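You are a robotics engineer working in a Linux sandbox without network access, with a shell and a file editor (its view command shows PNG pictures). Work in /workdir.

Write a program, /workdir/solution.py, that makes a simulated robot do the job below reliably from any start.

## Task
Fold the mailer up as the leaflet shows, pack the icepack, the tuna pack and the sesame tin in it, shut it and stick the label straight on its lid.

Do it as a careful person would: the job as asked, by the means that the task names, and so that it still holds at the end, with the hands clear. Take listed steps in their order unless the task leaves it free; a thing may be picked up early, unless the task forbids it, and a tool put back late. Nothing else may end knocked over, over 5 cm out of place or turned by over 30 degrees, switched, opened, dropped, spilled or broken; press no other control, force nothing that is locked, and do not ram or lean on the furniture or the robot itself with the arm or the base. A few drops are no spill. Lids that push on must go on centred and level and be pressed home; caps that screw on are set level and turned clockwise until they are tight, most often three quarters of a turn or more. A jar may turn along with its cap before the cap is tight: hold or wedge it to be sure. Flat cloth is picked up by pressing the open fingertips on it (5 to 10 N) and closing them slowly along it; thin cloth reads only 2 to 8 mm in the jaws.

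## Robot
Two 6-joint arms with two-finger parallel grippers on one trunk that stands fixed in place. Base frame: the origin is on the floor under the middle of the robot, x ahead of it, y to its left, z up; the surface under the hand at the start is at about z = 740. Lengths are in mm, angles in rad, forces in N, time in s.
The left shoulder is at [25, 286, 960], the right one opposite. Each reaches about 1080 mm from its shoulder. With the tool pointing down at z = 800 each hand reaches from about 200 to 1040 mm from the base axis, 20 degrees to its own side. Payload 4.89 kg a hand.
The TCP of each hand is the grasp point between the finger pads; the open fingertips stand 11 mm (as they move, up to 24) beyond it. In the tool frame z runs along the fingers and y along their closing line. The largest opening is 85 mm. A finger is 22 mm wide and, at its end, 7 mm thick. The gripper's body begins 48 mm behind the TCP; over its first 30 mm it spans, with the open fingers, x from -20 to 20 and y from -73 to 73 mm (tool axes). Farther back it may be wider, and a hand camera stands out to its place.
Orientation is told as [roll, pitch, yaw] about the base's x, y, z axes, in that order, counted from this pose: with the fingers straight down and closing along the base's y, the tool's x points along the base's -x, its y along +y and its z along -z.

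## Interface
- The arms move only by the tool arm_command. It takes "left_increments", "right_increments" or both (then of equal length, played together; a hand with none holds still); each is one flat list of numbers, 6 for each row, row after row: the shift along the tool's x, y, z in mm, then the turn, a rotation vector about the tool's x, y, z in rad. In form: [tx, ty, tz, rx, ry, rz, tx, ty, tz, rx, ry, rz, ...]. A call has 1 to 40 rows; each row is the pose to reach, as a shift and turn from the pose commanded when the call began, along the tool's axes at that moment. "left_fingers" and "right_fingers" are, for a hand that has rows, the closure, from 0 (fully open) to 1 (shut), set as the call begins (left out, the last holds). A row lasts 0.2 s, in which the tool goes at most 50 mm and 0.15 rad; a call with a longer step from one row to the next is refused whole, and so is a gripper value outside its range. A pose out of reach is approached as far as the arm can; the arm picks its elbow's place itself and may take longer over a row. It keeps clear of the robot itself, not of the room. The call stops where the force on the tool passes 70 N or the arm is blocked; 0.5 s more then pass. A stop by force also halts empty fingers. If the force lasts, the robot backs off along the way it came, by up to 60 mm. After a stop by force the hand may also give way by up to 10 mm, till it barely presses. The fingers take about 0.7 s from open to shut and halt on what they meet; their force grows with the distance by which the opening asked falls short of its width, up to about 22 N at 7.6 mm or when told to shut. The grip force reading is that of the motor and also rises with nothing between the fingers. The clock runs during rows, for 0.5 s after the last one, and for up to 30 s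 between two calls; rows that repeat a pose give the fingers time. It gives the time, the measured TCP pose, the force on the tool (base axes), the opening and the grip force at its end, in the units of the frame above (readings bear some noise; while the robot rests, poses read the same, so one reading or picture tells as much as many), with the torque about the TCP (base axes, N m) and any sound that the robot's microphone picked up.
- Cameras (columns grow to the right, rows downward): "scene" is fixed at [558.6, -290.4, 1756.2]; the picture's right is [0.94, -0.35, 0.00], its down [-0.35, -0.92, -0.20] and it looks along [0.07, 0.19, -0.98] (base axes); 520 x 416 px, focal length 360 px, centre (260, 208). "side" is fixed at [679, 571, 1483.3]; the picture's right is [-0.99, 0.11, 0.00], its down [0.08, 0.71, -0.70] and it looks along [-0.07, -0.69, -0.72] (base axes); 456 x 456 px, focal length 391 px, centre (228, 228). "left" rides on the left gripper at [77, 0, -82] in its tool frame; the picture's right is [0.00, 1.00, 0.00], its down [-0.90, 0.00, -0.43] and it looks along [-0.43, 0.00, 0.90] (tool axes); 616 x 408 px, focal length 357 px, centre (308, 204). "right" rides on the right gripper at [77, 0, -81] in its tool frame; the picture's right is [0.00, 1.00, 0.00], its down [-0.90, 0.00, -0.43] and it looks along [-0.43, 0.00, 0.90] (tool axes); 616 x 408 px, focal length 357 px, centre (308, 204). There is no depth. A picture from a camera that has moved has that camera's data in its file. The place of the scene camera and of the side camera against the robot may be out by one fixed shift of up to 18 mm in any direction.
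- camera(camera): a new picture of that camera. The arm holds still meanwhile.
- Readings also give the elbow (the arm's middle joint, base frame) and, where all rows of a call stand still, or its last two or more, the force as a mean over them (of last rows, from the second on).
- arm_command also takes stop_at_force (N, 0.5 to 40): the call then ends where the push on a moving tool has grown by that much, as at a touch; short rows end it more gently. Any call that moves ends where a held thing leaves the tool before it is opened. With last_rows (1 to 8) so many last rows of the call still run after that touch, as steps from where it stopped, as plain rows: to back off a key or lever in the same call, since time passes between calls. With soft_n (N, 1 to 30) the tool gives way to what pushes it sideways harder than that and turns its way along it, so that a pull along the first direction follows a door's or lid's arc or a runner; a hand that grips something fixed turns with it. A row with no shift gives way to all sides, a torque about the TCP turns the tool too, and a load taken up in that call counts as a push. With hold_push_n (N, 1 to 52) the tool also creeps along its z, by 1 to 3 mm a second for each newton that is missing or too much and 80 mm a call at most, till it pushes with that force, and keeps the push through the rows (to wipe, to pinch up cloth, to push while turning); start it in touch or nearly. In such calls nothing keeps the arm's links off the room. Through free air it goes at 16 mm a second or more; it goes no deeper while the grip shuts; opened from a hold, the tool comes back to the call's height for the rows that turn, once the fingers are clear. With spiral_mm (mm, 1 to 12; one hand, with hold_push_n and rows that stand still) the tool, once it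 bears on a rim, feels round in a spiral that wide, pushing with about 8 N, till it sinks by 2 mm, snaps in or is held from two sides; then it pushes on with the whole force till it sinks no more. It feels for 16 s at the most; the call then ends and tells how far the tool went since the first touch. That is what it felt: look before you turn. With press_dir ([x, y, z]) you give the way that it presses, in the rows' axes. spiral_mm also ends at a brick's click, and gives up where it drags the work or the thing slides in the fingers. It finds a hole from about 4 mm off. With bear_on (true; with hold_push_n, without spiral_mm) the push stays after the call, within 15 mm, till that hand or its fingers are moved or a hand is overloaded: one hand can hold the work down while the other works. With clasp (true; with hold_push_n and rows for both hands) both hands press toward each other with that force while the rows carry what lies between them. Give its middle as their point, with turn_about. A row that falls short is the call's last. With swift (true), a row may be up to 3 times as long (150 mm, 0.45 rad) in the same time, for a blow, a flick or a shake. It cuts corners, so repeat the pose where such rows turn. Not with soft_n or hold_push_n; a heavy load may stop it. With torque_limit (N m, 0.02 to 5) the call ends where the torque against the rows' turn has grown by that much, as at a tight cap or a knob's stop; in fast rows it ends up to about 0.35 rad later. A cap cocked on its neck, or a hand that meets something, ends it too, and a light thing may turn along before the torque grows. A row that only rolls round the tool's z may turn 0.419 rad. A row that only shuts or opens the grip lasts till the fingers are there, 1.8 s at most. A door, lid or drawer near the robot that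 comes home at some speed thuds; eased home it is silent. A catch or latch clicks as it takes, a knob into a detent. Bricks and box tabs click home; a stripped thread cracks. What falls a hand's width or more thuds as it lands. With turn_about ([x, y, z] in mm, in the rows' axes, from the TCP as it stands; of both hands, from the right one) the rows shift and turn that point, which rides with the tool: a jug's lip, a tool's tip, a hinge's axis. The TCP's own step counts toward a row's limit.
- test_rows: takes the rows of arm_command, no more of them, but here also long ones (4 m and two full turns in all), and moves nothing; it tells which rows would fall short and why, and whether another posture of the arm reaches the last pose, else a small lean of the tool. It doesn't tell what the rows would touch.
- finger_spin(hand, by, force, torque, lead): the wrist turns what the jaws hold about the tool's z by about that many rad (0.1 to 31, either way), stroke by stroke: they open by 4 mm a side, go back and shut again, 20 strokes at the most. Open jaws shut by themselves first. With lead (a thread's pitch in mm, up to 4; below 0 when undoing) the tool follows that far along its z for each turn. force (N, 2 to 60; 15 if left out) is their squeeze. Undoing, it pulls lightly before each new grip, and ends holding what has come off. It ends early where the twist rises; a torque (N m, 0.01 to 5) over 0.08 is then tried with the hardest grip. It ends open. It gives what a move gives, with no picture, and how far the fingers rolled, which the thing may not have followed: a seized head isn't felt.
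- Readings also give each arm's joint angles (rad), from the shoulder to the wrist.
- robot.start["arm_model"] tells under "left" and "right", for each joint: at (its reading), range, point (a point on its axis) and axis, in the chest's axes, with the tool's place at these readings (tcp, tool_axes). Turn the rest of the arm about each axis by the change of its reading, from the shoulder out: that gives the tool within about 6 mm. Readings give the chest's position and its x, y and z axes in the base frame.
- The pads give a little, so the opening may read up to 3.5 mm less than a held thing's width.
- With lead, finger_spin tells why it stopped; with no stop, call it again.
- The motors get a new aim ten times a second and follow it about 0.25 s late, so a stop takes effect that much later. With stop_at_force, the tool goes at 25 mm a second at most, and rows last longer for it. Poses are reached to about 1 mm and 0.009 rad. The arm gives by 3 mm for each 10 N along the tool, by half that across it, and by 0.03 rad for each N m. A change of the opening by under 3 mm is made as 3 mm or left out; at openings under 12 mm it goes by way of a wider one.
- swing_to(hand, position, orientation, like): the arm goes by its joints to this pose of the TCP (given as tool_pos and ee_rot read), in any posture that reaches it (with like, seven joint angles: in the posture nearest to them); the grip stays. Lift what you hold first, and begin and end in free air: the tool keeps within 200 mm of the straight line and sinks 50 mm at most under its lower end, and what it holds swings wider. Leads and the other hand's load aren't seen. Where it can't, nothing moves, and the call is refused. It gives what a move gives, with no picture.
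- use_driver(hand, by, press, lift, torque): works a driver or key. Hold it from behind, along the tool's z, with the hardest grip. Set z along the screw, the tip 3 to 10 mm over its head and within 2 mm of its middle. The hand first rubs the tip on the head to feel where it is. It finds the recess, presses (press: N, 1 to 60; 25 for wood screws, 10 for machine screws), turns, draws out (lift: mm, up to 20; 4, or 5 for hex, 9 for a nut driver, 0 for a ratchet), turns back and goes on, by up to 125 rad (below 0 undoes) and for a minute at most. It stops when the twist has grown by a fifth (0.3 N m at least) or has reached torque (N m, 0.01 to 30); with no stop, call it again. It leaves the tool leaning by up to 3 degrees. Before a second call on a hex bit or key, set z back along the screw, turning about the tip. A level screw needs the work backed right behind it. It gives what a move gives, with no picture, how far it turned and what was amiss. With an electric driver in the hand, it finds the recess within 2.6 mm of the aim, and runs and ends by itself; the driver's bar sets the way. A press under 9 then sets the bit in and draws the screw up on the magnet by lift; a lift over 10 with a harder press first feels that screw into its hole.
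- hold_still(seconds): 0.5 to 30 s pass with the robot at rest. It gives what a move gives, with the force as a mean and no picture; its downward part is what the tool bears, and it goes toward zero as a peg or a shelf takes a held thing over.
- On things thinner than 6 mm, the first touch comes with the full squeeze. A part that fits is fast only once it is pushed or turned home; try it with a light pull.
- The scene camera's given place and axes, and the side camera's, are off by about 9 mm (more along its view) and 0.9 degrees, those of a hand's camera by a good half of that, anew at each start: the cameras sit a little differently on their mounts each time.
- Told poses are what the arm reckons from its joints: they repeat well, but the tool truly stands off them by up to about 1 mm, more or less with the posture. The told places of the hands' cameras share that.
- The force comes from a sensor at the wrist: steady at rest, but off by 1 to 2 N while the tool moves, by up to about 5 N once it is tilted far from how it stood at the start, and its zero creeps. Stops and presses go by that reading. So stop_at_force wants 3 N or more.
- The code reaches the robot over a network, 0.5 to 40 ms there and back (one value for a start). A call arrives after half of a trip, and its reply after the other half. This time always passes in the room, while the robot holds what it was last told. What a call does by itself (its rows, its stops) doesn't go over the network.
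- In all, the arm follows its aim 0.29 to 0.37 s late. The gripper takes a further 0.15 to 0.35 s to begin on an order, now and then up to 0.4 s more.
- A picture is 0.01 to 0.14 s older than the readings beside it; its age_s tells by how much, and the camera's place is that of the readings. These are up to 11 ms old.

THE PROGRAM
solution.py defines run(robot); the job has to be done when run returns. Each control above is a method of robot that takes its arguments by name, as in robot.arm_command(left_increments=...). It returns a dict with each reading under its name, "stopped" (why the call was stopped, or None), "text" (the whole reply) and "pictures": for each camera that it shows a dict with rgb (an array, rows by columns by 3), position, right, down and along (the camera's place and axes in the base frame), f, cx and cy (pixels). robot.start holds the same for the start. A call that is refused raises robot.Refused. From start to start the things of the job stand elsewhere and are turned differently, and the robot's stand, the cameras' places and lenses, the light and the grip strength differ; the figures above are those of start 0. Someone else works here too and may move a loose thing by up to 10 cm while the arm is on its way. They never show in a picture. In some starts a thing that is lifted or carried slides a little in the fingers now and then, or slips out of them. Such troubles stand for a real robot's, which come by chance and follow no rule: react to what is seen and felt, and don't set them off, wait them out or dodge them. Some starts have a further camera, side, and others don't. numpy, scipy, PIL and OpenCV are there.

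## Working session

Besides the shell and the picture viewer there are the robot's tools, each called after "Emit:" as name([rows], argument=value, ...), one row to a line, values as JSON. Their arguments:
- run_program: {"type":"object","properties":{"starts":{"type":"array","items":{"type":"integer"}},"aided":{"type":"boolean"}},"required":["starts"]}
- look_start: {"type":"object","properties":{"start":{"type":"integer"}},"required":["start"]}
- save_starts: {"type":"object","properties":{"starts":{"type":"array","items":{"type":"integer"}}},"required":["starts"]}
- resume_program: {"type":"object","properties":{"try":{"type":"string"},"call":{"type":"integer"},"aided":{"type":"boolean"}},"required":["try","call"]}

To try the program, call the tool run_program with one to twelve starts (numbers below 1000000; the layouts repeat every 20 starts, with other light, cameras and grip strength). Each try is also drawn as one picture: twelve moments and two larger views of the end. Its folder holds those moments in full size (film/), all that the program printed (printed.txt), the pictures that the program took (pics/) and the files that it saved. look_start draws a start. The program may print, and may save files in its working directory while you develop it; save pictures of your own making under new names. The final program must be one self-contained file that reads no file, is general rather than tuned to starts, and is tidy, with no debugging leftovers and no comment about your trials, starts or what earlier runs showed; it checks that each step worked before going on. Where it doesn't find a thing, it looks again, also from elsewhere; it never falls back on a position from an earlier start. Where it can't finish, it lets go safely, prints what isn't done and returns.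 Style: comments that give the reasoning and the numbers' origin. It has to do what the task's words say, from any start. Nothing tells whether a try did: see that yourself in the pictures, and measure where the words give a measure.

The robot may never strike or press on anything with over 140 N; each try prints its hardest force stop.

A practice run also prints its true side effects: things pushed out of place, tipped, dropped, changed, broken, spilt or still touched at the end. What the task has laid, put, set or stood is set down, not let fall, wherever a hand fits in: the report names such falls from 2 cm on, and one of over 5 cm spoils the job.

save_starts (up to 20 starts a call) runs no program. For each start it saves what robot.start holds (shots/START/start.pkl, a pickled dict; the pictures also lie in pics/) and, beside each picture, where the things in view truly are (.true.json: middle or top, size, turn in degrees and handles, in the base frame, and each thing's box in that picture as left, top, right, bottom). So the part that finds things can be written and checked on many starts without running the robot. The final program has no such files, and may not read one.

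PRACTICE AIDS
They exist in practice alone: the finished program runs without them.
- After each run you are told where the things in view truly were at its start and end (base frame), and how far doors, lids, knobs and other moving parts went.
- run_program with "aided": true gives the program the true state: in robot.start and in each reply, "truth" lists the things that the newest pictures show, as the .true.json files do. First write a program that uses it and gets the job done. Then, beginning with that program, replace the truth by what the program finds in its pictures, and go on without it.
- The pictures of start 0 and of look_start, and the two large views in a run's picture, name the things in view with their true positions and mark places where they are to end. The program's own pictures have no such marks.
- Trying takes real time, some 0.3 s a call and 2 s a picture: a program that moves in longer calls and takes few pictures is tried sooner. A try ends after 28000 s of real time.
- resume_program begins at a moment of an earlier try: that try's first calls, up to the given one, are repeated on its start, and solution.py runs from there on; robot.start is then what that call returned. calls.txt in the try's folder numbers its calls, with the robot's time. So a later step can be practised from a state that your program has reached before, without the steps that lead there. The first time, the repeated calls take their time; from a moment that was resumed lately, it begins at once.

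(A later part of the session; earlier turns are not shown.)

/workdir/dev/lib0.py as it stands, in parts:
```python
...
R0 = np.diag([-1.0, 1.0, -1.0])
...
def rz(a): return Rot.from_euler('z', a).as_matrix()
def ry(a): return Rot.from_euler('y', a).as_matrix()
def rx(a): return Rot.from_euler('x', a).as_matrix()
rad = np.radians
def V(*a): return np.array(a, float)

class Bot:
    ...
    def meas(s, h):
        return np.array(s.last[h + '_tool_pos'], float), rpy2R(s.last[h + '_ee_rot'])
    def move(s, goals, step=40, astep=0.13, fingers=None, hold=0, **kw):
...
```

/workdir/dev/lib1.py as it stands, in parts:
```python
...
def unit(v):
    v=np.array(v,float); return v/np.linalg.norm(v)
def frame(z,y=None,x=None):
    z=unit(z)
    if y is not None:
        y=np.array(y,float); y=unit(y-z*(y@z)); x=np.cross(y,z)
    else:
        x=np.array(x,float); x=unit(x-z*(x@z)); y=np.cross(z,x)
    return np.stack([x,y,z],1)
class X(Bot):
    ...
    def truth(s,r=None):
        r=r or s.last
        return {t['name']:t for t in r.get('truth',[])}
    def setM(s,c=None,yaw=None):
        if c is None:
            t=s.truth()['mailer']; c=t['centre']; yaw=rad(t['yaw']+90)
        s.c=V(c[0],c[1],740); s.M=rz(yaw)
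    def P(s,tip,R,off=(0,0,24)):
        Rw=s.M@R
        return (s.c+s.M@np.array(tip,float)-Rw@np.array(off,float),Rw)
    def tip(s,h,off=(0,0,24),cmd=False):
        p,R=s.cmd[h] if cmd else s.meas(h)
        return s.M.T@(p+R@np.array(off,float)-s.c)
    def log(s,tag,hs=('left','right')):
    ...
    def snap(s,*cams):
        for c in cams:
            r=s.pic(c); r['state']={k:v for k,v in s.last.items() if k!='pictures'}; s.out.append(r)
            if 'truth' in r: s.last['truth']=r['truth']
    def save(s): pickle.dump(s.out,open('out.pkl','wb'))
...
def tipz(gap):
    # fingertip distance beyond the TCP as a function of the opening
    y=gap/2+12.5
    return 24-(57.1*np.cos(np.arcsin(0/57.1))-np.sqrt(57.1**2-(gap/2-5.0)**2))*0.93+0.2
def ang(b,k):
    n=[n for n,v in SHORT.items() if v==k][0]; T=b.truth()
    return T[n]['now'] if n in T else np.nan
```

Emit:
resume_program(try="009_start0", call=11, aided=true)

```text
start 0: the program ran to its end; ended at 97 s after 16 calls; force stops 0; side effects: kit box is still touched; picture: runs/010_start0/film.png
truly, at the start (base frame, mm): mailer middle [672.0, -151.0, 741.0], turned -91.0 degrees; icepack middle [584.0, 214.0, 752.0], turned 107.0 degrees; mailer inside top [676.0, -151.0, 743.0], turned -91.0 degrees; tuna pack middle [743.0, 262.0, 752.0], turned 107.0 degrees; sesame tin middle [664.0, 238.0, 752.0], turned 107.0 degrees; label middle [756.0, -445.0, 815.0], turned -79.0 degrees; mailer right front ear middle [585.0, -257.0, 741.0], turned to -0.0 degrees (shut 90.0, open 0.0); mailer right wall top middle [669.0, -313.0, 741.0], turned to -0.0 degrees (shut 90.0, open 0.0); mailer right inner wall middle [668.0, -350.0, 741.0], turned to -0.0 degrees (shut 90.0, open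 0.0); mailer right outer wall middle [669.0, -275.0, 741.0], turned to -0.0 degrees (shut 90.0, open 0.0); mailer front wall middle [586.0, -149.0, 741.0], turned to 0.0 degrees (shut 90.0, open 0.0); goods tray middle [664.0, 238.0, 744.0], turned 107.0 degrees; mailer left inner wall middle [677.0, 48.0, 741.0], turned to -0.0 degrees (shut 90.0, open 0.0); mailer right back ear middle [755.0, -261.0, 741.0], turned to 0.0 degrees (shut 90.0, open 0.0); mailer left wall top middle [676.0, 11.0, 741.0], turned to -0.0 degrees (shut 90.0, open 0.0); mailer left front ear middle [590.0, -42.0, 741.0], turned to -0.0 degrees (shut 90.0, open 0.0)
truly, at the end (base frame, mm): mailer middle [675.0, -152.0, 741.0], turned -91.0 degrees; icepack middle [584.0, 214.0, 752.0], turned 107.0 degrees; mailer inside top [679.0, -152.0, 743.0], turned -91.0 degrees; tuna pack middle [743.0, 262.0, 752.0], turned 107.0 degrees; sesame tin middle [664.0, 238.0, 752.0], turned 107.0 degrees; label middle [756.0, -445.0, 815.0], turned -79.0 degrees; mailer back wall middle [761.0, -153.0, 741.0], turned to 0.0 degrees (shut 90.0, open 0.0); mailer front wall middle [589.0, -150.0, 742.0], turned to 1.0 degrees (shut 90.0, open 0.0); mailer left back ear middle [762.0, -46.0, 742.0], turned to 0.0 degrees (shut 90.0, open 0.0); mailer left outer wall middle [677.0, -28.0, 742.0], turned to 0.0 degrees (shut 90.0, open 0.0); mailer right front ear middle [588.0, -258.0, 742.0], turned to 0.0 degrees (shut 90.0, open 0.0); mailer left wall top middle [678.0, 10.0, 742.0], turned to 0.0 degrees (shut 90.0, open 0.0); mailer left front ear middle [592.0, -42.0, 742.0], turned to 0.0 degrees (shut 90.0, open 0.0); mailer right outer wall middle [672.0, -275.0, 742.0], turned to 0.0 degrees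 (shut 90.0, open 0.0); mailer lid middle [846.0, -155.0, 742.0], turned to -0.0 degrees (shut 90.0, open 0.0); mailer right back ear middle [758.0, -261.0, 742.0], turned to 0.0 degrees (shut 90.0, open 0.0)
truly, parts that move: mailer right front ear turns from 90 (shut) to 0 (open) degrees: -0 at the start, -0 to -0 on the way, 0 at the end; mailer right wall top turns from 90 (shut) to 0 (open) degrees: -0 at the start, -0 to -0 on the way, -0 at the end; mailer right inner wall turns from 90 (shut) to 0 (open) degrees: -0 at the start, -0 to -0 on the way, -0 at the end; mailer right outer wall turns from 90 (shut) to 0 (open) degrees: -0 at the start, -0 to -0 on the way, 0 at the end; mailer front wall turns from 90 (shut) to 0 (open) degrees: 0 at the start, 0 to 10.7 on the way, 1 at the end; mailer left inner wall turns from 90 (shut) to 0 (open) degrees: -0 at the start, -0 to -0 on the way, -0 at the end; mailer right back ear turns from 90 (shut) to 0 (open) degrees: 0 at the start, 0 to 0 on the way, 0 at the end; mailer left wall top turns from 90 (shut) to 0 (open) degrees: -0 at the start, -0 to -0 on the way, 0 at the end
[30] t=24.5 | r tip[-85.6 -29.1  37.6] e[1.3 0.9 1.3] F[-0.1 -0.2  0.2] g47.4 | M[674.0, -151.0, 741.0] -91.0 t0 
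[rel] t=26.7 | r tip[-99.1 -29.   36.2] e[1.5 0.1 1.7] F[-0.3  0.   0.1] g47.4 | M[674.0, -151.0, 741.0] -91.0 t0 
[under] t=30.1 | r tip[-104.2  -28.9   -0.1] e[-0.6  1.1  7.8] F[-6.7  1.  17.8] g50.0 | M[674.0, -151.0, 741.0] -91.0 t0 
[60] t=36.1 | r tip[-61.7 -29.4  53.6] e[0.9 0.6 0.9] F[-0.7 -0.1  0.2] g47.4 | M[674.0, -151.0, 741.0] -91.0 t0 FW=1
[rel] t=39.4 | r tip[-86.9 -29.1  35.5] e[1.3 0.9 1. ] F[ 0.1  0.2 -0.4] g47.4 | M[674.0, -151.0, 741.0] -91.0 t0 FW=1
[90] t=44.7 | r tip[-27.7 -29.4  63.4] e[1.4 0.6 1.3] F[-0.2  0.9  0. ] g47.4 | M[674.0, -151.0, 741.0] -91.0 t0 FW=1
[rel] t=50.1 | r tip[-82.1 -29.4  40.1] e[1.4 0.6 1.1] F[-0.3  0.4  0.2] g47.4 | M[674.0, -152.0, 741.0] -91.0 t0 FW=1
[wait] t=55.7 | r tip[-82.1 -29.4  40.1] e[1.4 0.6 1.1] F[-0.3  0.3  0.2] g47.4 | M[674.0, -152.0, 741.0] -91.0 t0 FW=1
[110] t=62.3 | r tip[ -7.5 -30.   60. ] e[1.1 0.  1.6] F[-0.3  0.2 -0.1] g47.4 | M[674.0, -152.0, 741.0] -91.0 t0 FW=1
[rel] t=69.4 | r tip[-82.3 -29.4  40.3] e[1.2 0.6 1.3] F[-0.   0.2 -0.3] g47.4 | M[675.0, -152.0, 741.0] -91.0 t0 FW=1
[wait] t=74.9 | r tip[-82.3 -29.4  40.3] e[1.2 0.6 1.3] F[-0.   0.2 -0.3] g47.4 | M[675.0, -152.0, 741.0] -91.0 t0 FW=1
[130] t=83.2 | r tip[ 10.7 -29.8  49.5] e[1.3 0.2 1.5] F[-0.7  0.3  0. ] g47.4 | M[675.0, -152.0, 741.0] -91.0 t0 FW=1
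[rel] t=91.8 | r tip[-82.4 -29.5  40. ] e[1.1 0.5 1. ] F[ 0.4 -0.4  0.1] g47.4 | M[675.0, -152.0, 741.0] -91.0 t0 FW=1
[wait] t=97.3 | r tip[-82.4 -29.6  40. ] e[1.1 0.4 1. ] F[ 0.4 -0.5  0. ] g47.4 | M[675.0, -152.0, 741.0] -91.0 t0 FW=1
[x] t=97.3 | l tip[35.2 20.1  4.6] e[ 1.2 -0.2 -0.1] F[-5.4  2.4 34.1] g0.0 | r tip[-82.4 -29.6  40. ] e[1.1 0.4 1. ] F[ 0.4 -0.5  0. ] g47.4 | M[675.0, -152.0, 741.0] -91.0 t0 FW=1
```

```bash
cd /workdir; cat > dev/e3.py <<'E'
def run(robot):
    b = X(robot); b.setM((672,-151),rad(-1.3))
    RL=rx(rad(-35))@R0   # leans to the left
    RR=ry(rad(-5))@rz(rad(90))@R0
    b.move({'right':[b.P((-135,-30,120),RR)],'left':[b.P((15,60,120),RL)]},fingers={'left':1,'right':0.45})
    b.move({'left':[b.P((35,20,20),RL),b.P((35,20,6),RL)]},step=20,hold=1); b.bear('left',40)
    g=b.last['right_finger_gap']
    s=np.sign(RR[0,1]); off=(0,-s*g/2,tipz(g)); pre=7
    def lg(t):
        r=b.last; F=b.M.T@np.array(r.get('right_mean force',r['right_contact_force']))-F0; p=b.tip('right',off); a=ang(b,'FW')
        print(t,'t',r['clock'],'a',a,'p',p.round(1),'F',F.round(1),'M %.0f'%(-F[0]*70*np.sin(rad(a))-F[2]*70*np.cos(rad(a))),'g',r['right_finger_gap'],b.truth()['mailer']['centre'],r['stopped'] or '')
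    b.move({'right':[b.P((-130,-20,30),RR,off),b.P((-130,-20,6),RR,off)]},step=20,hold=3); F0=b.M.T@np.array(b.last['right_mean force'])
    b.move({'right':[b.P((-130,-20,-5),RR,off)]},step=1.5,stop_at_force=3)
    t=b.tip('right',off); print('table',t)
    b.move({'right':[b.P(t+V(20,0,0.1),RR,off)]},step=1,stop_at_force=4)
    t=b.tip('right',off); print('edge',t)
    b.move({'right':[b.P(t+V(pre,0,0),RR,off)]},step=2,hold=2); lg('pre')
    def arc(a,r,dz=0): return t+V(70.5-r*np.cos(rad(a)),0,r*np.sin(rad(a))+dz)
    for A in ((2,4,6),(8,10),(12,15),(18,21),(24,27),(30,35),(40,45)):
        b.move({'right':[b.P(arc(a,70.5)+V(pre*(1-a/70),0,0),RR,off) for a in A]},step=5,hold=2); lg('lift')
        if ang(b,'FW')<3: return
    t1=b.tip('right',off)
    b.move({'right':[b.P(t1+V(-25,0,-25),RR,off)]},step=3,hold=3); lg('rel')
    b.snap('right','side'); b.log('x')
    b.save()
E
cat dev/lib0.py dev/lib1.py dev/e3.py > solution.py
```

```text
(no output)
```

Emit:
run_program(starts=[0], aided=true)

```text
start 0: the program ran to its end; ended at 24 s after 11 calls; force stops 0; side effects: kit box is still touched; picture: runs/011_start0/film.png
truly, at the start (base frame, mm): mailer middle [672.0, -151.0, 741.0], turned -91.0 degrees; icepack middle [584.0, 214.0, 752.0], turned 107.0 degrees; mailer inside top [676.0, -151.0, 743.0], turned -91.0 degrees; tuna pack middle [743.0, 262.0, 752.0], turned 107.0 degrees; sesame tin middle [664.0, 238.0, 752.0], turned 107.0 degrees; label middle [756.0, -445.0, 815.0], turned -79.0 degrees; mailer right front ear middle [585.0, -257.0, 741.0], turned to -0.0 degrees (shut 90.0, open 0.0); mailer right wall top middle [669.0, -313.0, 741.0], turned to -0.0 degrees (shut 90.0, open 0.0); mailer right inner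 wall middle [668.0, -350.0, 741.0], turned to -0.0 degrees (shut 90.0, open 0.0); mailer right outer wall middle [669.0, -275.0, 741.0], turned to -0.0 degrees (shut 90.0, open 0.0); mailer front wall middle [586.0, -149.0, 741.0], turned to 0.0 degrees (shut 90.0, open 0.0); goods tray middle [664.0, 238.0, 744.0], turned 107.0 degrees; mailer left inner wall middle [677.0, 48.0, 741.0], turned to -0.0 degrees (shut 90.0, open 0.0); mailer right back ear middle [755.0, -261.0, 741.0], turned to 0.0 degrees (shut 90.0, open 0.0); mailer left wall top middle [676.0, 11.0, 741.0], turned to -0.0 degrees (shut 90.0, open 0.0); mailer left front ear middle [590.0, -42.0, 741.0], turned to -0.0 degrees (shut 90.0, open 0.0)
truly, at the end (base frame, mm): mailer middle [675.0, -151.0, 741.0], turned -91.0 degrees; icepack middle [584.0, 214.0, 752.0], turned 107.0 degrees; mailer inside top [679.0, -151.0, 743.0], turned -91.0 degrees; tuna pack middle [743.0, 262.0, 752.0], turned 107.0 degrees; sesame tin middle [664.0, 238.0, 752.0], turned 107.0 degrees; label middle [756.0, -445.0, 815.0], turned -79.0 degrees; mailer front wall middle [589.0, -150.0, 742.0], turned to 0.0 degrees (shut 90.0, open 0.0); mailer back wall middle [762.0, -152.0, 741.0], turned to 0.0 degrees (shut 90.0, open 0.0); mailer left back ear middle [762.0, -45.0, 742.0], turned to 0.0 degrees (shut 90.0, open 0.0); mailer left outer wall middle [677.0, -28.0, 742.0], turned to 0.0 degrees (shut 90.0, open 0.0); mailer right front ear middle [589.0, -257.0, 742.0], turned to 0.0 degrees (shut 90.0, open 0.0); mailer left wall top middle [678.0, 11.0, 742.0], turned to 0.0 degrees (shut 90.0, open 0.0); mailer left front ear middle [592.0, -42.0, 742.0], turned to 0.0 degrees (shut 90.0, open 0.0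); mailer lid middle [847.0, -154.0, 742.0], turned to 0.0 degrees (shut 90.0, open 0.0); mailer right outer wall middle [673.0, -275.0, 742.0], turned to 0.0 degrees (shut 90.0, open 0.0); mailer right back ear middle [759.0, -260.0, 742.0], turned to 0.0 degrees (shut 90.0, open 0.0)
truly, parts that move: mailer right front ear turns from 90 (shut) to 0 (open) degrees: -0 at the start, -0 to -0 on the way, 0 at the end; mailer right wall top turns from 90 (shut) to 0 (open) degrees: -0 at the start, -0 to -0 on the way, -0 at the end; mailer right inner wall turns from 90 (shut) to 0 (open) degrees: -0 at the start, -0 to -0 on the way, -0 at the end; mailer right outer wall turns from 90 (shut) to 0 (open) degrees: -0 at the start, -0 to -0 on the way, 0 at the end; mailer front wall turns from 90 (shut) to 0 (open) degrees: 0 at the start, 0 to 13.6 on the way, 0 at the end; mailer left inner wall turns from 90 (shut) to 0 (open) degrees: -0 at the start, -0 to -0 on the way, -0 at the end; mailer right back ear turns from 90 (shut) to 0 (open) degrees: 0 at the start, 0 to 0 on the way, 0 at the end; mailer left wall top turns from 90 (shut) to 0 (open) degrees: -0 at the start, -0 to -0 on the way, 0 at the end
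table [-129.24417443  -19.61497989    0.94974327]
edge [-119.79534521  -19.29969461    0.7933137 ]
pre t 18.3 a 0.0 p [-115.8  -20.1    0.3] F [-9.8 -2.2  0. ] M -1 g 49.6 [675.0, -151.0, 741.0] 
lift t 19.9 a 4.7 p [-115.8  -20.1    6.2] F [-8.3 -3.3 -1.2] M 130 g 49.2 [675.0, -151.0, 741.0] 
lift t 21.4 a 9.1 p [-115.5  -20.3   11.6] F [-8.  -3.2 -1.5] M 190 g 49.2 [675.0, -151.0, 741.0] 
lift t 22.9 a 13.6 p [-113.9  -19.9   17.1] F [-7.8 -2.4 -1.8] M 249 g 49.2 [675.0, -151.0, 741.0] 
lift t 24.3 a 0.0 p [-109.8  -19.1   25.3] F [-0.2  0.1 -1.1] M 75 g 47.4 [675.0, -151.0, 741.0]
```

```bash
cd /workdir; cat > dev/e4.py <<'E'
def run(robot):
    b = X(robot); b.setM((675,-151),rad(-1.3))
    RR=ry(rad(-5))@rz(rad(90))@R0
    g=47.4
    s=np.sign(RR[0,1]); off=(0,-s*g/2,tipz(g)); F0=V(0,0,-0.3)
    def lg(t):
        r=b.last; F=b.M.T@np.array(r.get('right_mean force',r['right_contact_force']))-F0; p=b.tip('right',off); a=ang(b,'FW')
        print(t,'t',r['clock'],'a',a,'p',p.round(1),'F',F.round(1),'M %.0f'%(-F[0]*70*np.sin(rad(a))-F[2]*70*np.cos(rad(a))),'g',r['right_finger_gap'],b.truth()['mailer']['centre'],r['stopped'] or '')
    def arc(a,r=70.5,dz=0): return V(-51.5-r*np.cos(rad(a)),-20,r*np.sin(rad(a))+dz)
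    kw=dict(hold_push_n=12,press_dir=b.dir('right',(1,0,0)))
    b.move({'right':[b.cmd['right']]},hold=4,**kw); lg('pre'); a0=0
    for A in ((3,6,9),(12,15),(18,21),(24,27),(30,33),(36,40)):
        b.cmd['right']=b.meas('right'); t=b.tip('right',off)
        b.move({'right':[b.P(t+arc(a)-arc(a0),RR,off) for a in A]},step=5,hold=2,**kw); lg('lift'); a0=A[-1]
        if ang(b,'FW')<3: return
    b.cmd['right']=b.meas('right'); t1=b.tip('right',off)
    b.move({'right':[b.P(t1+V(-15,0,-12),RR,off),b.P(t1+V(-30,0,-30),RR,off)]},step=3,hold=3); lg('rel')
    a=ang(b,'FW')
    for A in (60,90,110,130):
        b.move({'right':[b.P(arc(x,72,-12),RR,off) for x in np.arange(max(a-5,14),min(A+1,81),5)]+[b.P(arc(x,60)+V(-1.5,0,0),RR,off) for x in np.arange(85,A+1,5)]},step=7,hold=2); lg(A)
        b.move({'right':[b.P(arc(x,60)+V(-1.5,0,0),RR,off) for x in np.arange(A,81,-5)]+[b.P(arc(x,76,-12),RR,off) for x in np.arange(min(A,80),max(A-70,15),-5)]},step=7,hold=3); lg('rel')
        b.last=robot.hold_still(seconds=4); lg('wait'); a=min(ang(b,'FW'),75)
    b.snap('right','side'); b.log('x')
    b.save()
E
cat dev/lib0.py dev/lib1.py dev/e4.py > solution.py; cat runs/011_start0/calls.txt
```

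```text
1 3.1 s arm_command
2 5.4 s arm_command
3 7.8 s arm_command
4 11.3 s arm_command
5 13.1 s arm_command
6 16.4 s arm_command
7 18.3 s arm_command
8 19.9 s arm_command
9 21.4 s arm_command
10 22.9 s arm_command
11 24.3 s arm_command
```

Emit:
resume_program(try="011_start0", call=7, aided=true)

```text
start 0: the program ran to its end; ended at 88 s after 22 calls; force stops 0; side effects: kit box is still touched; picture: runs/012_start0/film.png
truly, at the start (base frame, mm): mailer middle [672.0, -151.0, 741.0], turned -91.0 degrees; icepack middle [584.0, 214.0, 752.0], turned 107.0 degrees; mailer inside top [676.0, -151.0, 743.0], turned -91.0 degrees; tuna pack middle [743.0, 262.0, 752.0], turned 107.0 degrees; sesame tin middle [664.0, 238.0, 752.0], turned 107.0 degrees; label middle [756.0, -445.0, 815.0], turned -79.0 degrees; mailer right front ear middle [585.0, -257.0, 741.0], turned to -0.0 degrees (shut 90.0, open 0.0); mailer right wall top middle [669.0, -313.0, 741.0], turned to -0.0 degrees (shut 90.0, open 0.0); mailer right inner wall middle [668.0, -350.0, 741.0], turned to -0.0 degrees (shut 90.0, open 0.0); mailer right outer wall middle [669.0, -275.0, 741.0], turned to -0.0 degrees (shut 90.0, open 0.0); mailer front wall middle [586.0, -149.0, 741.0], turned to 0.0 degrees (shut 90.0, open 0.0); goods tray middle [664.0, 238.0, 744.0], turned 107.0 degrees; mailer left inner wall middle [677.0, 48.0, 741.0], turned to -0.0 degrees (shut 90.0, open 0.0); mailer right back ear middle [755.0, -261.0, 741.0], turned to 0.0 degrees (shut 90.0, open 0.0); mailer left wall top middle [676.0, 11.0, 741.0], turned to -0.0 degrees (shut 90.0, open 0.0); mailer left front ear middle [590.0, -42.0, 741.0], turned to -0.0 degrees (shut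 90.0, open 0.0)
truly, at the end (base frame, mm): mailer middle [677.0, -151.0, 741.0], turned -91.0 degrees; icepack middle [584.0, 214.0, 752.0], turned 107.0 degrees; mailer inside top [681.0, -151.0, 743.0], turned -91.0 degrees; tuna pack middle [743.0, 262.0, 752.0], turned 107.0 degrees; sesame tin middle [664.0, 238.0, 752.0], turned 107.0 degrees; label middle [756.0, -445.0, 815.0], turned -79.0 degrees; mailer back wall middle [763.0, -152.0, 742.0], turned to 0.0 degrees (shut 90.0, open 0.0); mailer front wall middle [591.0, -150.0, 746.0], turned to 7.3 degrees (shut 90.0, open 0.0); mailer left back ear middle [763.0, -45.0, 742.0], turned to 0.1 degrees (shut 90.0, open 0.0); mailer left outer wall middle [678.0, -28.0, 742.0], turned to 0.0 degrees (shut 90.0, open 0.0); mailer right front ear middle [591.0, -258.0, 746.0], turned to 0.0 degrees (shut 90.0, open 0.0); mailer left wall top middle [679.0, 10.0, 742.0], turned to 0.0 degrees (shut 90.0, open 0.0); mailer left front ear middle [593.0, -43.0, 746.0], turned to 0.0 degrees (shut 90.0, open 0.0); mailer lid middle [848.0, -154.0, 742.0], turned to -0.0 degrees (shut 90.0, open 0.0); mailer right outer wall middle [675.0, -275.0, 742.0], turned to 0.1 degrees (shut 90.0, open 0.0); mailer right back ear middle [760.0, -260.0, 742.0], turned to 0.0 degrees (shut 90.0, open 0.0)
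truly, parts that move: mailer right front ear turns from 90 (shut) to 0 (open) degrees: -0 at the start, -0 to -0 on the way, 0 at the end; mailer right wall top turns from 90 (shut) to 0 (open) degrees: -0 at the start, -0 to -0 on the way, -0 at the end; mailer right inner wall turns from 90 (shut) to 0 (open) degrees: -0 at the start, -0 to -0 on the way, -0 at the end; mailer right outer wall turns from 90 (shut) to 0 (open) degrees: -0 at the start, -0 to 0.1 on the way, 0.1 at the end; mailer front wall turns from 90 (shut) to 0 (open) degrees: 0 at the start, 0 to 26.4 on the way, 7.3 at the end; mailer left inner wall turns from 90 (shut) to 0 (open) degrees: -0 at the start, -0 to -0 on the way, -0 at the end; mailer right back ear turns from 90 (shut) to 0 (open) degrees: 0 at the start, 0 to 0 on the way, 0 at the end; mailer left wall top turns from 90 (shut) to 0 (open) degrees: -0 at the start, -0 to -0 on the way, 0 at the end
pre t 19.9 a 0.0 p [-117.8  -20.6    0.5] F [-10.1  -3.1   1.1] M -79 g 49.6 [676.0, -151.0, 741.0] 
lift t 21.6 a 8.4 p [-116.7  -20.5   10.6] F [-10.8  -2.8  -0.3] M 128 g 49.6 [676.0, -151.0, 741.0] 
lift t 23.1 a 14.4 p [-115.2  -20.5   18.1] F [-10.3  -2.7  -0.5] M 212 g 49.6 [676.0, -151.0, 741.0] 
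lift t 24.5 a 20.4 p [-113.1  -20.4   24.7] F [-9.  -1.9 -0.2] M 233 g 49.6 [676.0, -151.0, 741.0] 
lift t 26.0 a 26.4 p [-110.3  -20.3   31.6] F [-8.4 -1.1  0.1] M 256 g 49.2 [676.0, -151.0, 741.0] 
lift t 27.4 a 9.3 p [-103.2  -19.6   39.1] F [-2.1 -0.3  0.4] M -3 g 47.4 [676.0, -151.0, 741.0] 
lift t 28.9 a 9.3 p [-85.1 -19.8  46.2] F [-0.1 -0.   0.3] M -19 g 47.4 [676.0, -151.0, 741.0] 
rel t 33.1 a 9.3 p [-114.9  -19.9   16.7] F [-0.1 -0.5  0.8] M -53 g 47.4 [677.0, -151.0, 741.0] 
60 t 36.4 a 7.3 p [-88.8 -19.8  49.3] F [-0.6  0.2  0. ] M 3 g 47.4 [677.0, -151.0, 741.0] 
rel t 39.5 a 7.3 p [-122.9  -20.1   13.6] F [-0.1  0.1  0. ] M -2 g 47.4 [677.0, -151.0, 741.0] 
wait t 44.0 a 7.3 p [-122.9  -20.1   13.7] F [-0.3  0.   0.2] M -11 g 47.4 [677.0, -151.0, 741.0] 
90 t 48.6 a 7.3 p [-53.1 -19.7  60. ] F [-0.  -0.   0.2] M -10 g 47.4 [677.0, -151.0, 741.0] 
rel t 52.9 a 7.3 p [-120.1  -19.5   19.7] F [-0.5 -0.3  0.4] M -24 g 47.4 [677.0, -151.0, 741.0] 
wait t 57.4 a 7.3 p [-120.1  -19.5   19.7] F [-0.7 -0.3  0.5] M -30 g 47.4 [677.0, -151.0, 741.0] 
110 t 63.1 a 7.3 p [-32.8 -19.8  56.3] F [-0.6  0.   0.4] M -25 g 47.4 [677.0, -151.0, 741.0] 
rel t 67.4 a 7.3 p [-105.5  -19.1   41.5] F [-0.3 -0.   0.5] M -32 g 47.4 [677.0, -151.0, 741.0] 
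wait t 71.9 a 7.3 p [-105.4  -19.    41.4] F [-0.2 -0.   0.6] M -38 g 47.4 [677.0, -151.0, 741.0] 
130 t 79.0 a 7.3 p [-14.9 -20.4  45.8] F [-0.1  0.4  0. ] M -1 g 47.4 [677.0, -151.0, 741.0] 
rel t 83.2 a 7.3 p [-83.6 -19.9  57. ] F [-0.3  0.2  0.4] M -27 g 47.4 [677.0, -151.0, 741.0] 
wait t 87.7 a 7.3 p [-83.6 -19.9  57. ] F [-0.3  0.2  0.5] M -29 g 47.4 [677.0, -151.0, 741.0] 
[x] t=87.7 | l tip[35.5 20.1  4.7] e[ 1.6 -0.3  0.1] F[-3.4  3.6 38.9] g0.0 | r tip[-59.8 -20.   56.4] e[-0.  -0.   0.2] F[-0.3  0.2  0.2] g47.4 | M[677.0, -151.0, 741.0] -91.0 t0 FW=7
```

```bash
cd /workdir; cat > dev/e4.py <<'E'
def run(robot):
    b = X(robot); b.setM((676,-151),rad(-1.3))
    RR=ry(rad(-20))@rz(rad(90))@R0
    g=47.4
    s=np.sign(RR[0,1]); off=(0,-s*g/2,tipz(g)); F0=V(0,0,0.3)
    def lg(t):
        r=b.last; F=b.M.T@np.array(r.get('right_mean force',r['right_contact_force']))-F0; p=b.tip('right',off); a=ang(b,'FW')
        print(t,'t',r['clock'],'a',a,'p',p.round(1),'F',F.round(1),'g',r['right_finger_gap'],b.truth()['mailer']['centre'],r['stopped'] or '')
    def arc(a,r=70.5,dz=0): return V(-51.5-r*np.cos(rad(a)),-20,r*np.sin(rad(a))+dz)
    def pose(a,r=57):
        # finger face a little steeper than the wall, tip just behind the wall's outer face
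        R=ry(rad(np.clip(a+10,60,100)-90))@rz(rad(90))@R0
        return b.P(arc(a,r)+V(-1.5,0,1.5),R,off)
    b.move({'right':[b.P((-130,-20,40),RR,off),b.P((-130,-20,3),RR,off),b.P((-117,-20,3),RR,off)]},step=10,hold=1); lg('under')
    b.move({'right':[b.P(arc(x,65,-8),RR,off) for x in (15,20,25,30,35,40)]},step=10,hold=1); lg('40')
    a=50
    for A in (60,90,110,130,150):
        b.move({'right':[pose(x) for x in np.arange(a,A+1,5)]},step=10,hold=2); lg(A)
        b.move({'right':[pose(x) for x in np.arange(A,A-46,-5)]},step=10,hold=2); lg('rel')
        b.last=robot.hold_still(seconds=3); lg('wait'); a=A-45
    b.snap('right','side'); b.log('x')
    b.save()
E
cat dev/lib0.py dev/lib1.py dev/e4.py > solution.py; head -15 runs/012_start0/calls.txt
```

```text
1 3.1 s arm_command
2 5.4 s arm_command
3 7.8 s arm_command
4 11.3 s arm_command
5 13.1 s arm_command
6 16.4 s arm_command
7 18.3 s arm_command
8 19.9 s arm_command
9 21.6 s arm_command
10 23.1 s arm_command
11 24.5 s arm_command
12 26.0 s arm_command
13 27.4 s arm_command
14 28.9 s arm_command
15 33.1 s arm_command
```

Emit:
resume_program(try="012_start0", call=13, aided=true)

```text
start 0: the program ran to its end; ended at 84 s after 19 calls; force stops 0; side effects: kit box is still touched; kit box front is still touched; picture: runs/013_start0/film.png
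truly, at the start (base frame, mm): mailer middle [672.0, -151.0, 741.0], turned -91.0 degrees; icepack middle [584.0, 214.0, 752.0], turned 107.0 degrees; mailer inside top [676.0, -151.0, 743.0], turned -91.0 degrees; tuna pack middle [743.0, 262.0, 752.0], turned 107.0 degrees; sesame tin middle [664.0, 238.0, 752.0], turned 107.0 degrees; label middle [756.0, -445.0, 815.0], turned -79.0 degrees; mailer right front ear middle [585.0, -257.0, 741.0], turned to -0.0 degrees (shut 90.0, open 0.0); mailer right wall top middle [669.0, -313.0, 741.0], turned to -0.0 degrees (shut 90.0, open 0.0); mailer right inner wall middle [668.0, -350.0, 741.0], turned to -0.0 degrees (shut 90.0, open 0.0); mailer right outer wall middle [669.0, -275.0, 741.0], turned to -0.0 degrees (shut 90.0, open 0.0); mailer front wall middle [586.0, -149.0, 741.0], turned to 0.0 degrees (shut 90.0, open 0.0); goods tray middle [664.0, 238.0, 744.0], turned 107.0 degrees; mailer left inner wall middle [677.0, 48.0, 741.0], turned to -0.0 degrees (shut 90.0, open 0.0); mailer right back ear middle [755.0, -261.0, 741.0], turned to 0.0 degrees (shut 90.0, open 0.0); mailer left wall top middle [676.0, 11.0, 741.0], turned to -0.0 degrees (shut 90.0, open 0.0); mailer left front ear middle [590.0, -42.0, 741.0], turned to -0.0 degrees (shut 90.0, open 0.0)
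truly, at the end (base frame, mm): mailer middle [677.0, -151.0, 741.0], turned -91.0 degrees; icepack middle [584.0, 214.0, 752.0], turned 107.0 degrees; mailer inside top [681.0, -151.0, 743.0], turned -91.0 degrees; tuna pack middle [743.0, 262.0, 752.0], turned 107.0 degrees; sesame tin middle [664.0, 238.0, 752.0], turned 107.0 degrees; label middle [756.0, -445.0, 815.0], turned -79.0 degrees; mailer front wall middle [634.0, -151.0, 775.0], turned to 103.9 degrees (shut 90.0, open 0.0); mailer back wall middle [763.0, -152.0, 742.0], turned to 0.0 degrees (shut 90.0, open 0.0); mailer left back ear middle [763.0, -45.0, 742.0], turned to 0.1 degrees (shut 90.0, open 0.0); mailer left outer wall middle [678.0, -28.0, 741.0], turned to 0.0 degrees (shut 90.0, open 0.0); mailer right front ear middle [629.0, -258.0, 775.0], turned to -7.2 degrees (shut 90.0, open 0.0); mailer left front ear middle [632.0, -43.0, 775.0], turned to -7.2 degrees (shut 90.0, open 0.0); mailer right outer wall middle [675.0, -275.0, 742.0], turned to 0.0 degrees (shut 90.0, open 0.0); mailer left wall top middle [679.0, 10.0, 742.0], turned to 0.0 degrees (shut 90.0, open 0.0); mailer lid middle [848.0, -153.0, 742.0], turned to -0.0 degrees (shut 90.0, open 0.0); mailer right back ear middle [761.0, -260.0, 742.0], turned to 0.0 degrees (shut 90.0, open 0.0)
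truly, parts that move: mailer right front ear turns from 90 (shut) to 0 (open) degrees: -0 at the start, -21.9 to -0 on the way, -7.2 at the end; mailer right wall top turns from 90 (shut) to 0 (open) degrees: -0 at the start, -0 to -0 on the way, -0 at the end; mailer right inner wall turns from 90 (shut) to 0 (open) degrees: -0 at the start, -0 to -0 on the way, -0 at the end; mailer right outer wall turns from 90 (shut) to 0 (open) degrees: -0 at the start, -0 to 0.1 on the way, 0 at the end; mailer front wall turns from 90 (shut) to 0 (open) degrees: 0 at the start, 0 to 144.8 on the way, 103.9 at the end; mailer left inner wall turns from 90 (shut) to 0 (open) degrees: -0 at the start, -0 to -0 on the way, -0 at the end; mailer right back ear turns from 90 (shut) to 0 (open) degrees: 0 at the start, 0 to 0 on the way, 0 at the end; mailer left wall top turns from 90 (shut) to 0 (open) degrees: -0 at the start, -0 to -0 on the way, 0 at the end
under t 30.3 a 9.3 p [-117.5  -20.1    2.6] F [ 0.3  0.5 -0.8] g 47.4 [676.0, -151.0, 741.0] 
40 t 32.3 a 36.0 p [-103.6  -20.1   33.8] F [-6.9  1.9  0.1] g 49.2 [677.0, -151.0, 741.0] 
60 t 34.2 a 59.7 p [-82.1 -20.7  50.5] F [-1.6  1.1 -2.9] g 48.1 [677.0, -151.0, 741.0] 
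rel t 37.3 a 28.3 p [-107.9  -20.7   16.2] F [ 0.8  1.3 -0.1] g 47.4 [677.0, -151.0, 741.0] 
wait t 40.8 a 28.3 p [-107.9  -20.7   16.3] F [ 0.8  1.2 -0.1] g 47.4 [677.0, -151.0, 741.0] 
90 t 45.0 a 89.7 p [-53.6 -20.5  58.9] F [-3.6 -0.3  0.4] g 48.1 [677.0, -151.0, 741.0] 
rel t 48.1 a 47.1 p [-92.8 -20.2  41.5] F [ 1.2  1.8 -0.5] g 47.4 [677.0, -151.0, 741.0] 
wait t 51.6 a 47.1 p [-92.8 -20.2  41.5] F [ 1.1  1.7 -0.8] g 47.4 [677.0, -151.0, 741.0] 
110 t 55.5 a 107.7 p [-34.1 -20.5  55. ] F [-3.3 -1.4  1.7] g 48.1 [677.0, -151.0, 741.0] 
rel t 58.5 a 65.5 p [-77.2 -19.8  53.1] F [-0.1  0.4 -0.2] g 47.7 [677.0, -151.0, 741.0] 
wait t 62.1 a 65.7 p [-76.9 -20.   53.6] F [-0.4  0.6 -1. ] g 47.7 [677.0, -151.0, 741.0] 
130 t 65.9 a 128.5 p [-16.  -20.1  45.3] F [-2.4 -0.9  2.5] g 48.1 [677.0, -151.0, 741.0] 
rel t 69.0 a 85.6 p [-57.9 -20.6  58.4] F [-1.4 -0.3 -0.6] g 47.7 [677.0, -151.0, 741.0] 
wait t 72.5 a 85.6 p [-57.9 -20.6  58.3] F [-1.4 -0.3 -0.7] g 47.7 [677.0, -151.0, 741.0] 
150 t 77.0 a 144.8 p [ -4.5 -20.   33.6] F [-7.4 -1.2 10.4] g 48.5 [677.0, -151.0, 741.0] 
rel t 80.1 a 103.9 p [-37.7 -20.4  56.3] F [-1.8 -0.9  0.2] g 47.7 [677.0, -151.0, 741.0] 
wait t 83.6 a 103.9 p [-37.7 -20.5  56.3] F [-1.8 -0.7  0.4] g 47.7 [677.0, -151.0, 741.0] 
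[x] t=83.6 | l tip[34.4 20.1  4.8] e[ 0.3 -0.4  0. ] F[-3.   3.6 38.8] g0.0 | r tip[-14.8 -20.4  49.4] e[ 0.5 -0.4 -0.4] F[-1.8 -0.7  0.7] g47.7 | M[677.0, -151.0, 741.0] -91.0 t0 FW=104 Lfe=-7 Rfe=-7
```

```bash
cd /workdir; python3 - <<'E'
s=open('dev/e4.py').read()
i=s.index("    b.move({'right':[b.P((-130"); j=s.index("    b.snap(")
s=s[:i]+'''    def go(a,A,t):
        b.move({'right':[pose(x) for x in np.linspace(a,A,int(abs(A-a)/7)+2)]},step=12,hold=2); lg(t)
    lg('90'); b.last=robot.hold_still(seconds=25); lg('held')
    go(90,35,'rel')
    for k in range(2):
        go(35,90,'90'); go(90,35,'rel')
    a=35
    for A in (125,140,150,160,170):
        go(a,A,A); a=A*0.62-18; go(A,a,'rel')
'''+s[j:]
open('dev/e4.py','w').write(s)
E
cat dev/lib0.py dev/lib1.py dev/e4.py > solution.py; sed -n 14,22p runs/013_start0/calls.txt
```

```text
14 30.3 s arm_command
15 32.3 s arm_command
16 34.2 s arm_command
17 37.3 s arm_command
18 40.8 s hold_still
19 45.0 s arm_command
20 48.1 s arm_command
21 51.6 s hold_still
22 55.5 s arm_command
```

Emit:
resume_program(try="013_start0", call=19, aided=true)

```text
start 0: the program ran to its end; ended at 123 s after 18 calls; force stops 0; side effects: kit box is still touched; picture: runs/014_start0/film.png
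truly, at the start (base frame, mm): mailer middle [672.0, -151.0, 741.0], turned -91.0 degrees; icepack middle [584.0, 214.0, 752.0], turned 107.0 degrees; mailer inside top [676.0, -151.0, 743.0], turned -91.0 degrees; tuna pack middle [743.0, 262.0, 752.0], turned 107.0 degrees; sesame tin middle [664.0, 238.0, 752.0], turned 107.0 degrees; label middle [756.0, -445.0, 815.0], turned -79.0 degrees; mailer right front ear middle [585.0, -257.0, 741.0], turned to -0.0 degrees (shut 90.0, open 0.0); mailer right wall top middle [669.0, -313.0, 741.0], turned to -0.0 degrees (shut 90.0, open 0.0); mailer right inner wall middle [668.0, -350.0, 741.0], turned to -0.0 degrees (shut 90.0, open 0.0); mailer right outer wall middle [669.0, -275.0, 741.0], turned to -0.0 degrees (shut 90.0, open 0.0); mailer front wall middle [586.0, -149.0, 741.0], turned to 0.0 degrees (shut 90.0, open 0.0); goods tray middle [664.0, 238.0, 744.0], turned 107.0 degrees; mailer left inner wall middle [677.0, 48.0, 741.0], turned to -0.0 degrees (shut 90.0, open 0.0); mailer right back ear middle [755.0, -261.0, 741.0], turned to 0.0 degrees (shut 90.0, open 0.0); mailer left wall top middle [676.0, 11.0, 741.0], turned to -0.0 degrees (shut 90.0, open 0.0); mailer left front ear middle [590.0, -42.0, 741.0], turned to -0.0 degrees (shut 90.0, open 0.0)
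truly, at the end (base frame, mm): mailer middle [677.0, -152.0, 741.0], turned -91.0 degrees; icepack middle [584.0, 214.0, 752.0], turned 107.0 degrees; mailer inside top [681.0, -152.0, 743.0], turned -91.0 degrees; tuna pack middle [743.0, 262.0, 752.0], turned 107.0 degrees; sesame tin middle [664.0, 238.0, 752.0], turned 107.0 degrees; label middle [756.0, -445.0, 815.0], turned -79.0 degrees; mailer front wall middle [626.0, -151.0, 776.0], turned to 91.4 degrees (shut 90.0, open 0.0); mailer back wall middle [764.0, -153.0, 742.0], turned to 0.0 degrees (shut 90.0, open 0.0); mailer left back ear middle [763.0, -45.0, 742.0], turned to 0.1 degrees (shut 90.0, open 0.0); mailer left outer wall middle [678.0, -28.0, 741.0], turned to 0.0 degrees (shut 90.0, open 0.0); mailer right front ear middle [611.0, -254.0, 775.0], turned to -37.9 degrees (shut 90.0, open 0.0); mailer left front ear middle [613.0, -48.0, 775.0], turned to -37.9 degrees (shut 90.0, open 0.0); mailer right outer wall middle [676.0, -275.0, 742.0], turned to 0.0 degrees (shut 90.0, open 0.0); mailer left wall top middle [679.0, 10.0, 742.0], turned to 0.0 degrees (shut 90.0, open 0.0); mailer lid middle [848.0, -153.0, 742.0], turned to -0.0 degrees (shut 90.0, open 0.0); mailer right back ear middle [761.0, -260.0, 742.0], turned to 0.0 degrees (shut 90.0, open 0.0)
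truly, parts that move: mailer right front ear turns from 90 (shut) to 0 (open) degrees: -0 at the start, -77.1 to -0 on the way, -37.9 at the end; mailer right wall top turns from 90 (shut) to 0 (open) degrees: -0 at the start, -0 to -0 on the way, -0 at the end; mailer right inner wall turns from 90 (shut) to 0 (open) degrees: -0 at the start, -0 to -0 on the way, -0 at the end; mailer right outer wall turns from 90 (shut) to 0 (open) degrees: -0 at the start, -0 to 0.1 on the way, 0 at the end; mailer front wall turns from 90 (shut) to 0 (open) degrees: 0 at the start, 0 to 161.2 on the way, 91.4 at the end; mailer left inner wall turns from 90 (shut) to 0 (open) degrees: -0 at the start, -0 to -0 on the way, -0 at the end; mailer right back ear turns from 90 (shut) to 0 (open) degrees: 0 at the start, 0 to 0 on the way, 0 at the end; mailer left wall top turns from 90 (shut) to 0 (open) degrees: -0 at the start, -0 to -0 on the way, 0 at the end
90 t 45.0 a 89.7 p [-53.9 -19.9  58.9] F [-3.6 -0.3  0.4] g 48.1 [677.0, -151.0, 741.0] 
held t 70.6 a 89.6 p [-53.9 -20.1  58.8] F [-3.  -0.9  0.8] g 48.1 [677.0, -151.0, 741.0] 
rel t 73.4 a 51.7 p [-98.7 -21.   33.4] F [ 1.   1.4 -0.7] g 47.4 [677.0, -151.0, 741.0] 
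90 t 76.3 a 90.9 p [-52.3 -20.8  58.4] F [-3.  -1.2  0.2] g 47.7 [677.0, -151.0, 741.0] 
rel t 79.2 a 51.9 p [-98.8 -20.5  33.5] F [ 1.3  1.2 -0.7] g 47.4 [677.0, -151.0, 741.0] 
90 t 82.0 a 90.9 p [-52.4 -20.2  58.2] F [-2.7 -0.6  0.4] g 47.7 [677.0, -151.0, 741.0] 
rel t 84.9 a 52.1 p [-98.8 -20.5  33.4] F [ 1.5  1.5 -0.4] g 47.4 [677.0, -151.0, 741.0] 
125 t 88.7 a 123.6 p [-19.8 -20.7  48.1] F [-3.3  0.4  2. ] g 48.1 [677.0, -151.0, 741.0] 
rel t 92.0 a 63.6 p [-81.1 -20.9  49.4] F [0.7 0.2 0.2] g 47.4 [677.0, -151.0, 741.0] 
140 t 95.7 a 137.7 p [ -8.6 -20.2  39. ] F [-4.9 -0.5  5. ] g 48.5 [677.0, -151.0, 741.0] 
rel t 99.1 a 72.4 p [-72.6 -20.5  53.5] F [ 0.2 -0.   0.1] g 47.4 [677.0, -152.0, 741.0] 
150 t 103.4 a 145.5 p [ -4.  -20.1  32.9] F [-7.3 -1.2 10.1] g 48.8 [677.0, -152.0, 741.0] 
rel t 106.9 a 80.3 p [-67.  -20.4  56. ] F [ 0.2 -0.3 -0.5] g 47.4 [677.0, -152.0, 741.0] 
160 t 111.3 a 156.4 p [  1.3 -20.   23.9] F [-7.6 -0.3 15. ] g 48.5 [677.0, -152.0, 741.0] 
rel t 115.0 a 87.1 p [-61. -21.  57.] F [-0.2 -0.6 -0.2] g 46.6 [677.0, -152.0, 741.0] 
170 t 118.9 a 161.2 p [  3.5 -20.2  18.4] F [-7.5 -2.5 18.2] g 51.1 [677.0, -152.0, 741.0] 
rel t 122.5 a 91.4 p [-54.4 -20.8  57.9] F [-0.6 -0.5 -0.5] g 47.4 [677.0, -152.0, 741.0] 
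[x] t=122.5 | l tip[34.5 20.   4.8] e[ 0.4 -0.4  0. ] F[-2.4  3.1 38.8] g0.0 | r tip[-31.3 -20.6  52. ] e[ 1.1 -0.6 -0.7] F[-0.6 -0.5 -0.2] g47.4 | M[677.0, -152.0, 741.0] -91.0 t0 FW=91 Lfe=-38 Rfe=-38
```

```bash
cd /workdir; cat > dev/lib2.py <<'E'
SIDE={'left':1,'right':-1}; OTHER={'left':'right','right':'left'}
UP=V(0,0,1)
def lean(x=0,y=0,cam=(-1,0,0)):
    """Tool leaning by x, y degrees toward the mailer's +x, +y; camera side toward cam."""
    return frame(-V(np.tan(rad(x)),np.tan(rad(y)),1),x=cam)
CLOSED=np.array([(sx*x,sy*y,z) for sx in(1,-1) for sy in (1,-1) for x,y,z in ((9,6.5,24),(11,6.5,22),(7.5,13,17.5))])
def support(R,d):
    """Point of the shut fingertips (tool axes) that is foremost along d; centred where several tie."""
    h=CLOSED@(R.T@d); w=np.exp((h-h.max())/0.7); p=w@CLOSED/w.sum()
    return p+(R.T@d)*(h.max()-p@(R.T@d))
class Y(X):
    def Q(s,p,R,d): return s.P(p,R,support(R,np.array(d,float)))
    def mv(s,h,poses,f=None,**kw):
        return s.move({h:poses},fingers=None if f is None else {h:f},**kw)
    def sync(s,h): s.cmd[h]=s.meas(h)
    def F(s,h): return s.M.T@np.array(s.last.get(h+'_mean force',s.last[h+'_contact_force']))
    def rel(s,h,d,**kw):
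        p,R=s.cmd[h]; return s.mv(h,[(p+s.M@np.array(d,float),R)],**kw)
    def hold(s,h,x,y,R,n=35,via=None):
        s.mv(h,(via or [])+[s.Q((x,y,18),R,-UP),s.Q((x,y,10),R,-UP),s.Q((x,y,4),R,-UP)],f=1,step=30)
        s.bear(h,n,rows=8); s.sync(h)
    def unhold(s,h,dz=15):
        s.sync(h); s.rel(h,(0,0,dz+12),step=10); s.sync(h)
    def retruth(s,cam='scene'):
        s.snap(cam); T=s.truth()
        t=T['mailer']; ys=[]
        s.setM(t['centre'],rad(t['yaw']+90))
    def edge_lift(s,h,hinge,e,r,n_in,R,top,push,gap=45):
        """hinge: point of the crease abreast of the contact; e: flat direction; n_in: into the edge."""
        sg=np.sign(R[:,1]@-n_in); off=(0,sg*gap/2,tipz(gap))
        edge=hinge+e*r; edge[2]=0
        s.mv(h,[s.P(edge-n_in*8+UP*50,R,off),s.P(edge-n_in*8+UP*7,R,off)],f=1-gap/85.,step=30,hold=1)
        s.mv(h,[s.P(edge-n_in*8-UP*4,R,off)],step=1.5,stop_at_force=3)
        t=s.tip(h,off); z0=t[2]
        s.mv(h,[s.P(t+n_in*16+UP*0.2,R,off)],step=1.5,stop_at_force=3)
        print('edge lift: table',z0.round(1),'edge',((s.tip(h,off)-edge)@n_in).round(1),bool(s.last['stopped']))
        ax=np.cross(e,UP)
        def turn(a): return Rot.from_rotvec(ax*rad(a)).as_matrix()
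        s.mv(h,[s.cmd[h]],hold=5,hold_push_n=push,press_dir=s.dir(h,n_in))
        A=np.linspace(0,top,4); A=list(A)+[top*0.6]
        for a0,a1 in zip(A,A[1:]):
            s.sync(h); t=s.tip(h,off)
            s.mv(h,[s.P(t+(turn(a)-turn(a0))@e*r,R,off) for a in np.linspace(a0,a1,5)[1:]],step=10,hold_push_n=push,press_dir=s.dir(h,turn((a0+a1)/2)@n_in))
            s.log('lift',[h])
        s.sync(h); s.rel(h,turn(A[-1])@-n_in*14,step=7); s.sync(h)
E
cat > dev/e5.py <<'E'
def arc(hinge,e,a,r,out=0):
    a=rad(a); return hinge+(e*np.cos(a)+UP*np.sin(a))*r+(e*np.sin(a)-UP*np.cos(a))*out
def inward(e,a): return -e*np.sin(rad(a))+UP*np.cos(rad(a))
def back_wall(b):
    L,Rh='left','right'; e=V(1,0,0); H=V(51.5,-102,1.5)
    RH=lean(0,50)
    n_in=unit((-0.945,0.326,0)); R=frame(-unit(UP-n_in*np.tan(rad(5))),x=(-0.326,-0.945,0))
    b.move({L:[b.Q((-30,70,100),RH,-UP)],Rh:[b.Q((190,-105,120),R,-UP)]},fingers={L:1,Rh:0.47})
    b.hold(L,-30,70,RH,40)
    b.edge_lift(Rh,H,e,155.5,n_in,R,36,6); b.log('released')
    def Rp(a): return lean(np.interp(a,(10,60,110,150),(15,15,15,0)),-20,(0,-1,0))
    def push(a,r=155.5,y=-102,out=1.5):
        R=Rp(a); h=V(51.5,y,1.5); phi=max(a,75)
        E=arc(h,e,a,r,out); tip=E-14*(e*np.cos(rad(phi))+UP*np.sin(rad(phi)))
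        return b.Q(tip,R,inward(e,phi))
    b.mv(Rh,[b.Q((222,-102,50),Rp(10),-UP)],f=1,hold=2)
    b.mv(Rh,[b.Q((222,-102,4),Rp(10),-UP)]+[push(a) for a in np.arange(8,116,6)],step=20,hold=2); b.log('115'); b.snap('side')
    b.mv(Rh,[push(a,out=4) for a in np.arange(110,49,-6)],step=25,hold=1); b.log('rel')
    b.unhold(L); b.hold(L,-15,152,RH,40); b.log('side hold')
    b.mv(Rh,[push(a) for a in np.arange(56,117,6)]+[push(116,150,-50),push(116,72,0)],step=20,hold=1); b.log('slid'); b.snap('side')
    b.mv(Rh,[push(a,72,0) for a in np.arange(120,153,4)],step=6,hold=10); b.log('over'); b.snap('side')
    b.mv(Rh,[push(a,72,0) for a in np.arange(148,109,-6)]+[b.Q(arc(V(51.5,-40,1.5),e,a,58,1.5),lean(125-a+5,-25,(0,-1,0)),inward(e,a)) for a in (100,90,80)],step=15,hold=1)
    b.rel(Rh,(40,-100,60)); b.log('done'); b.snap('scene','side'); b.log('done')
def run(robot):
    b = Y(robot); b.setM((672,-151),rad(-1.3))
    back_wall(b)
    b.save()
E
cat dev/lib0.py dev/lib1.py dev/lib2.py dev/e5.py > solution.py
```

```text
(no output)
```

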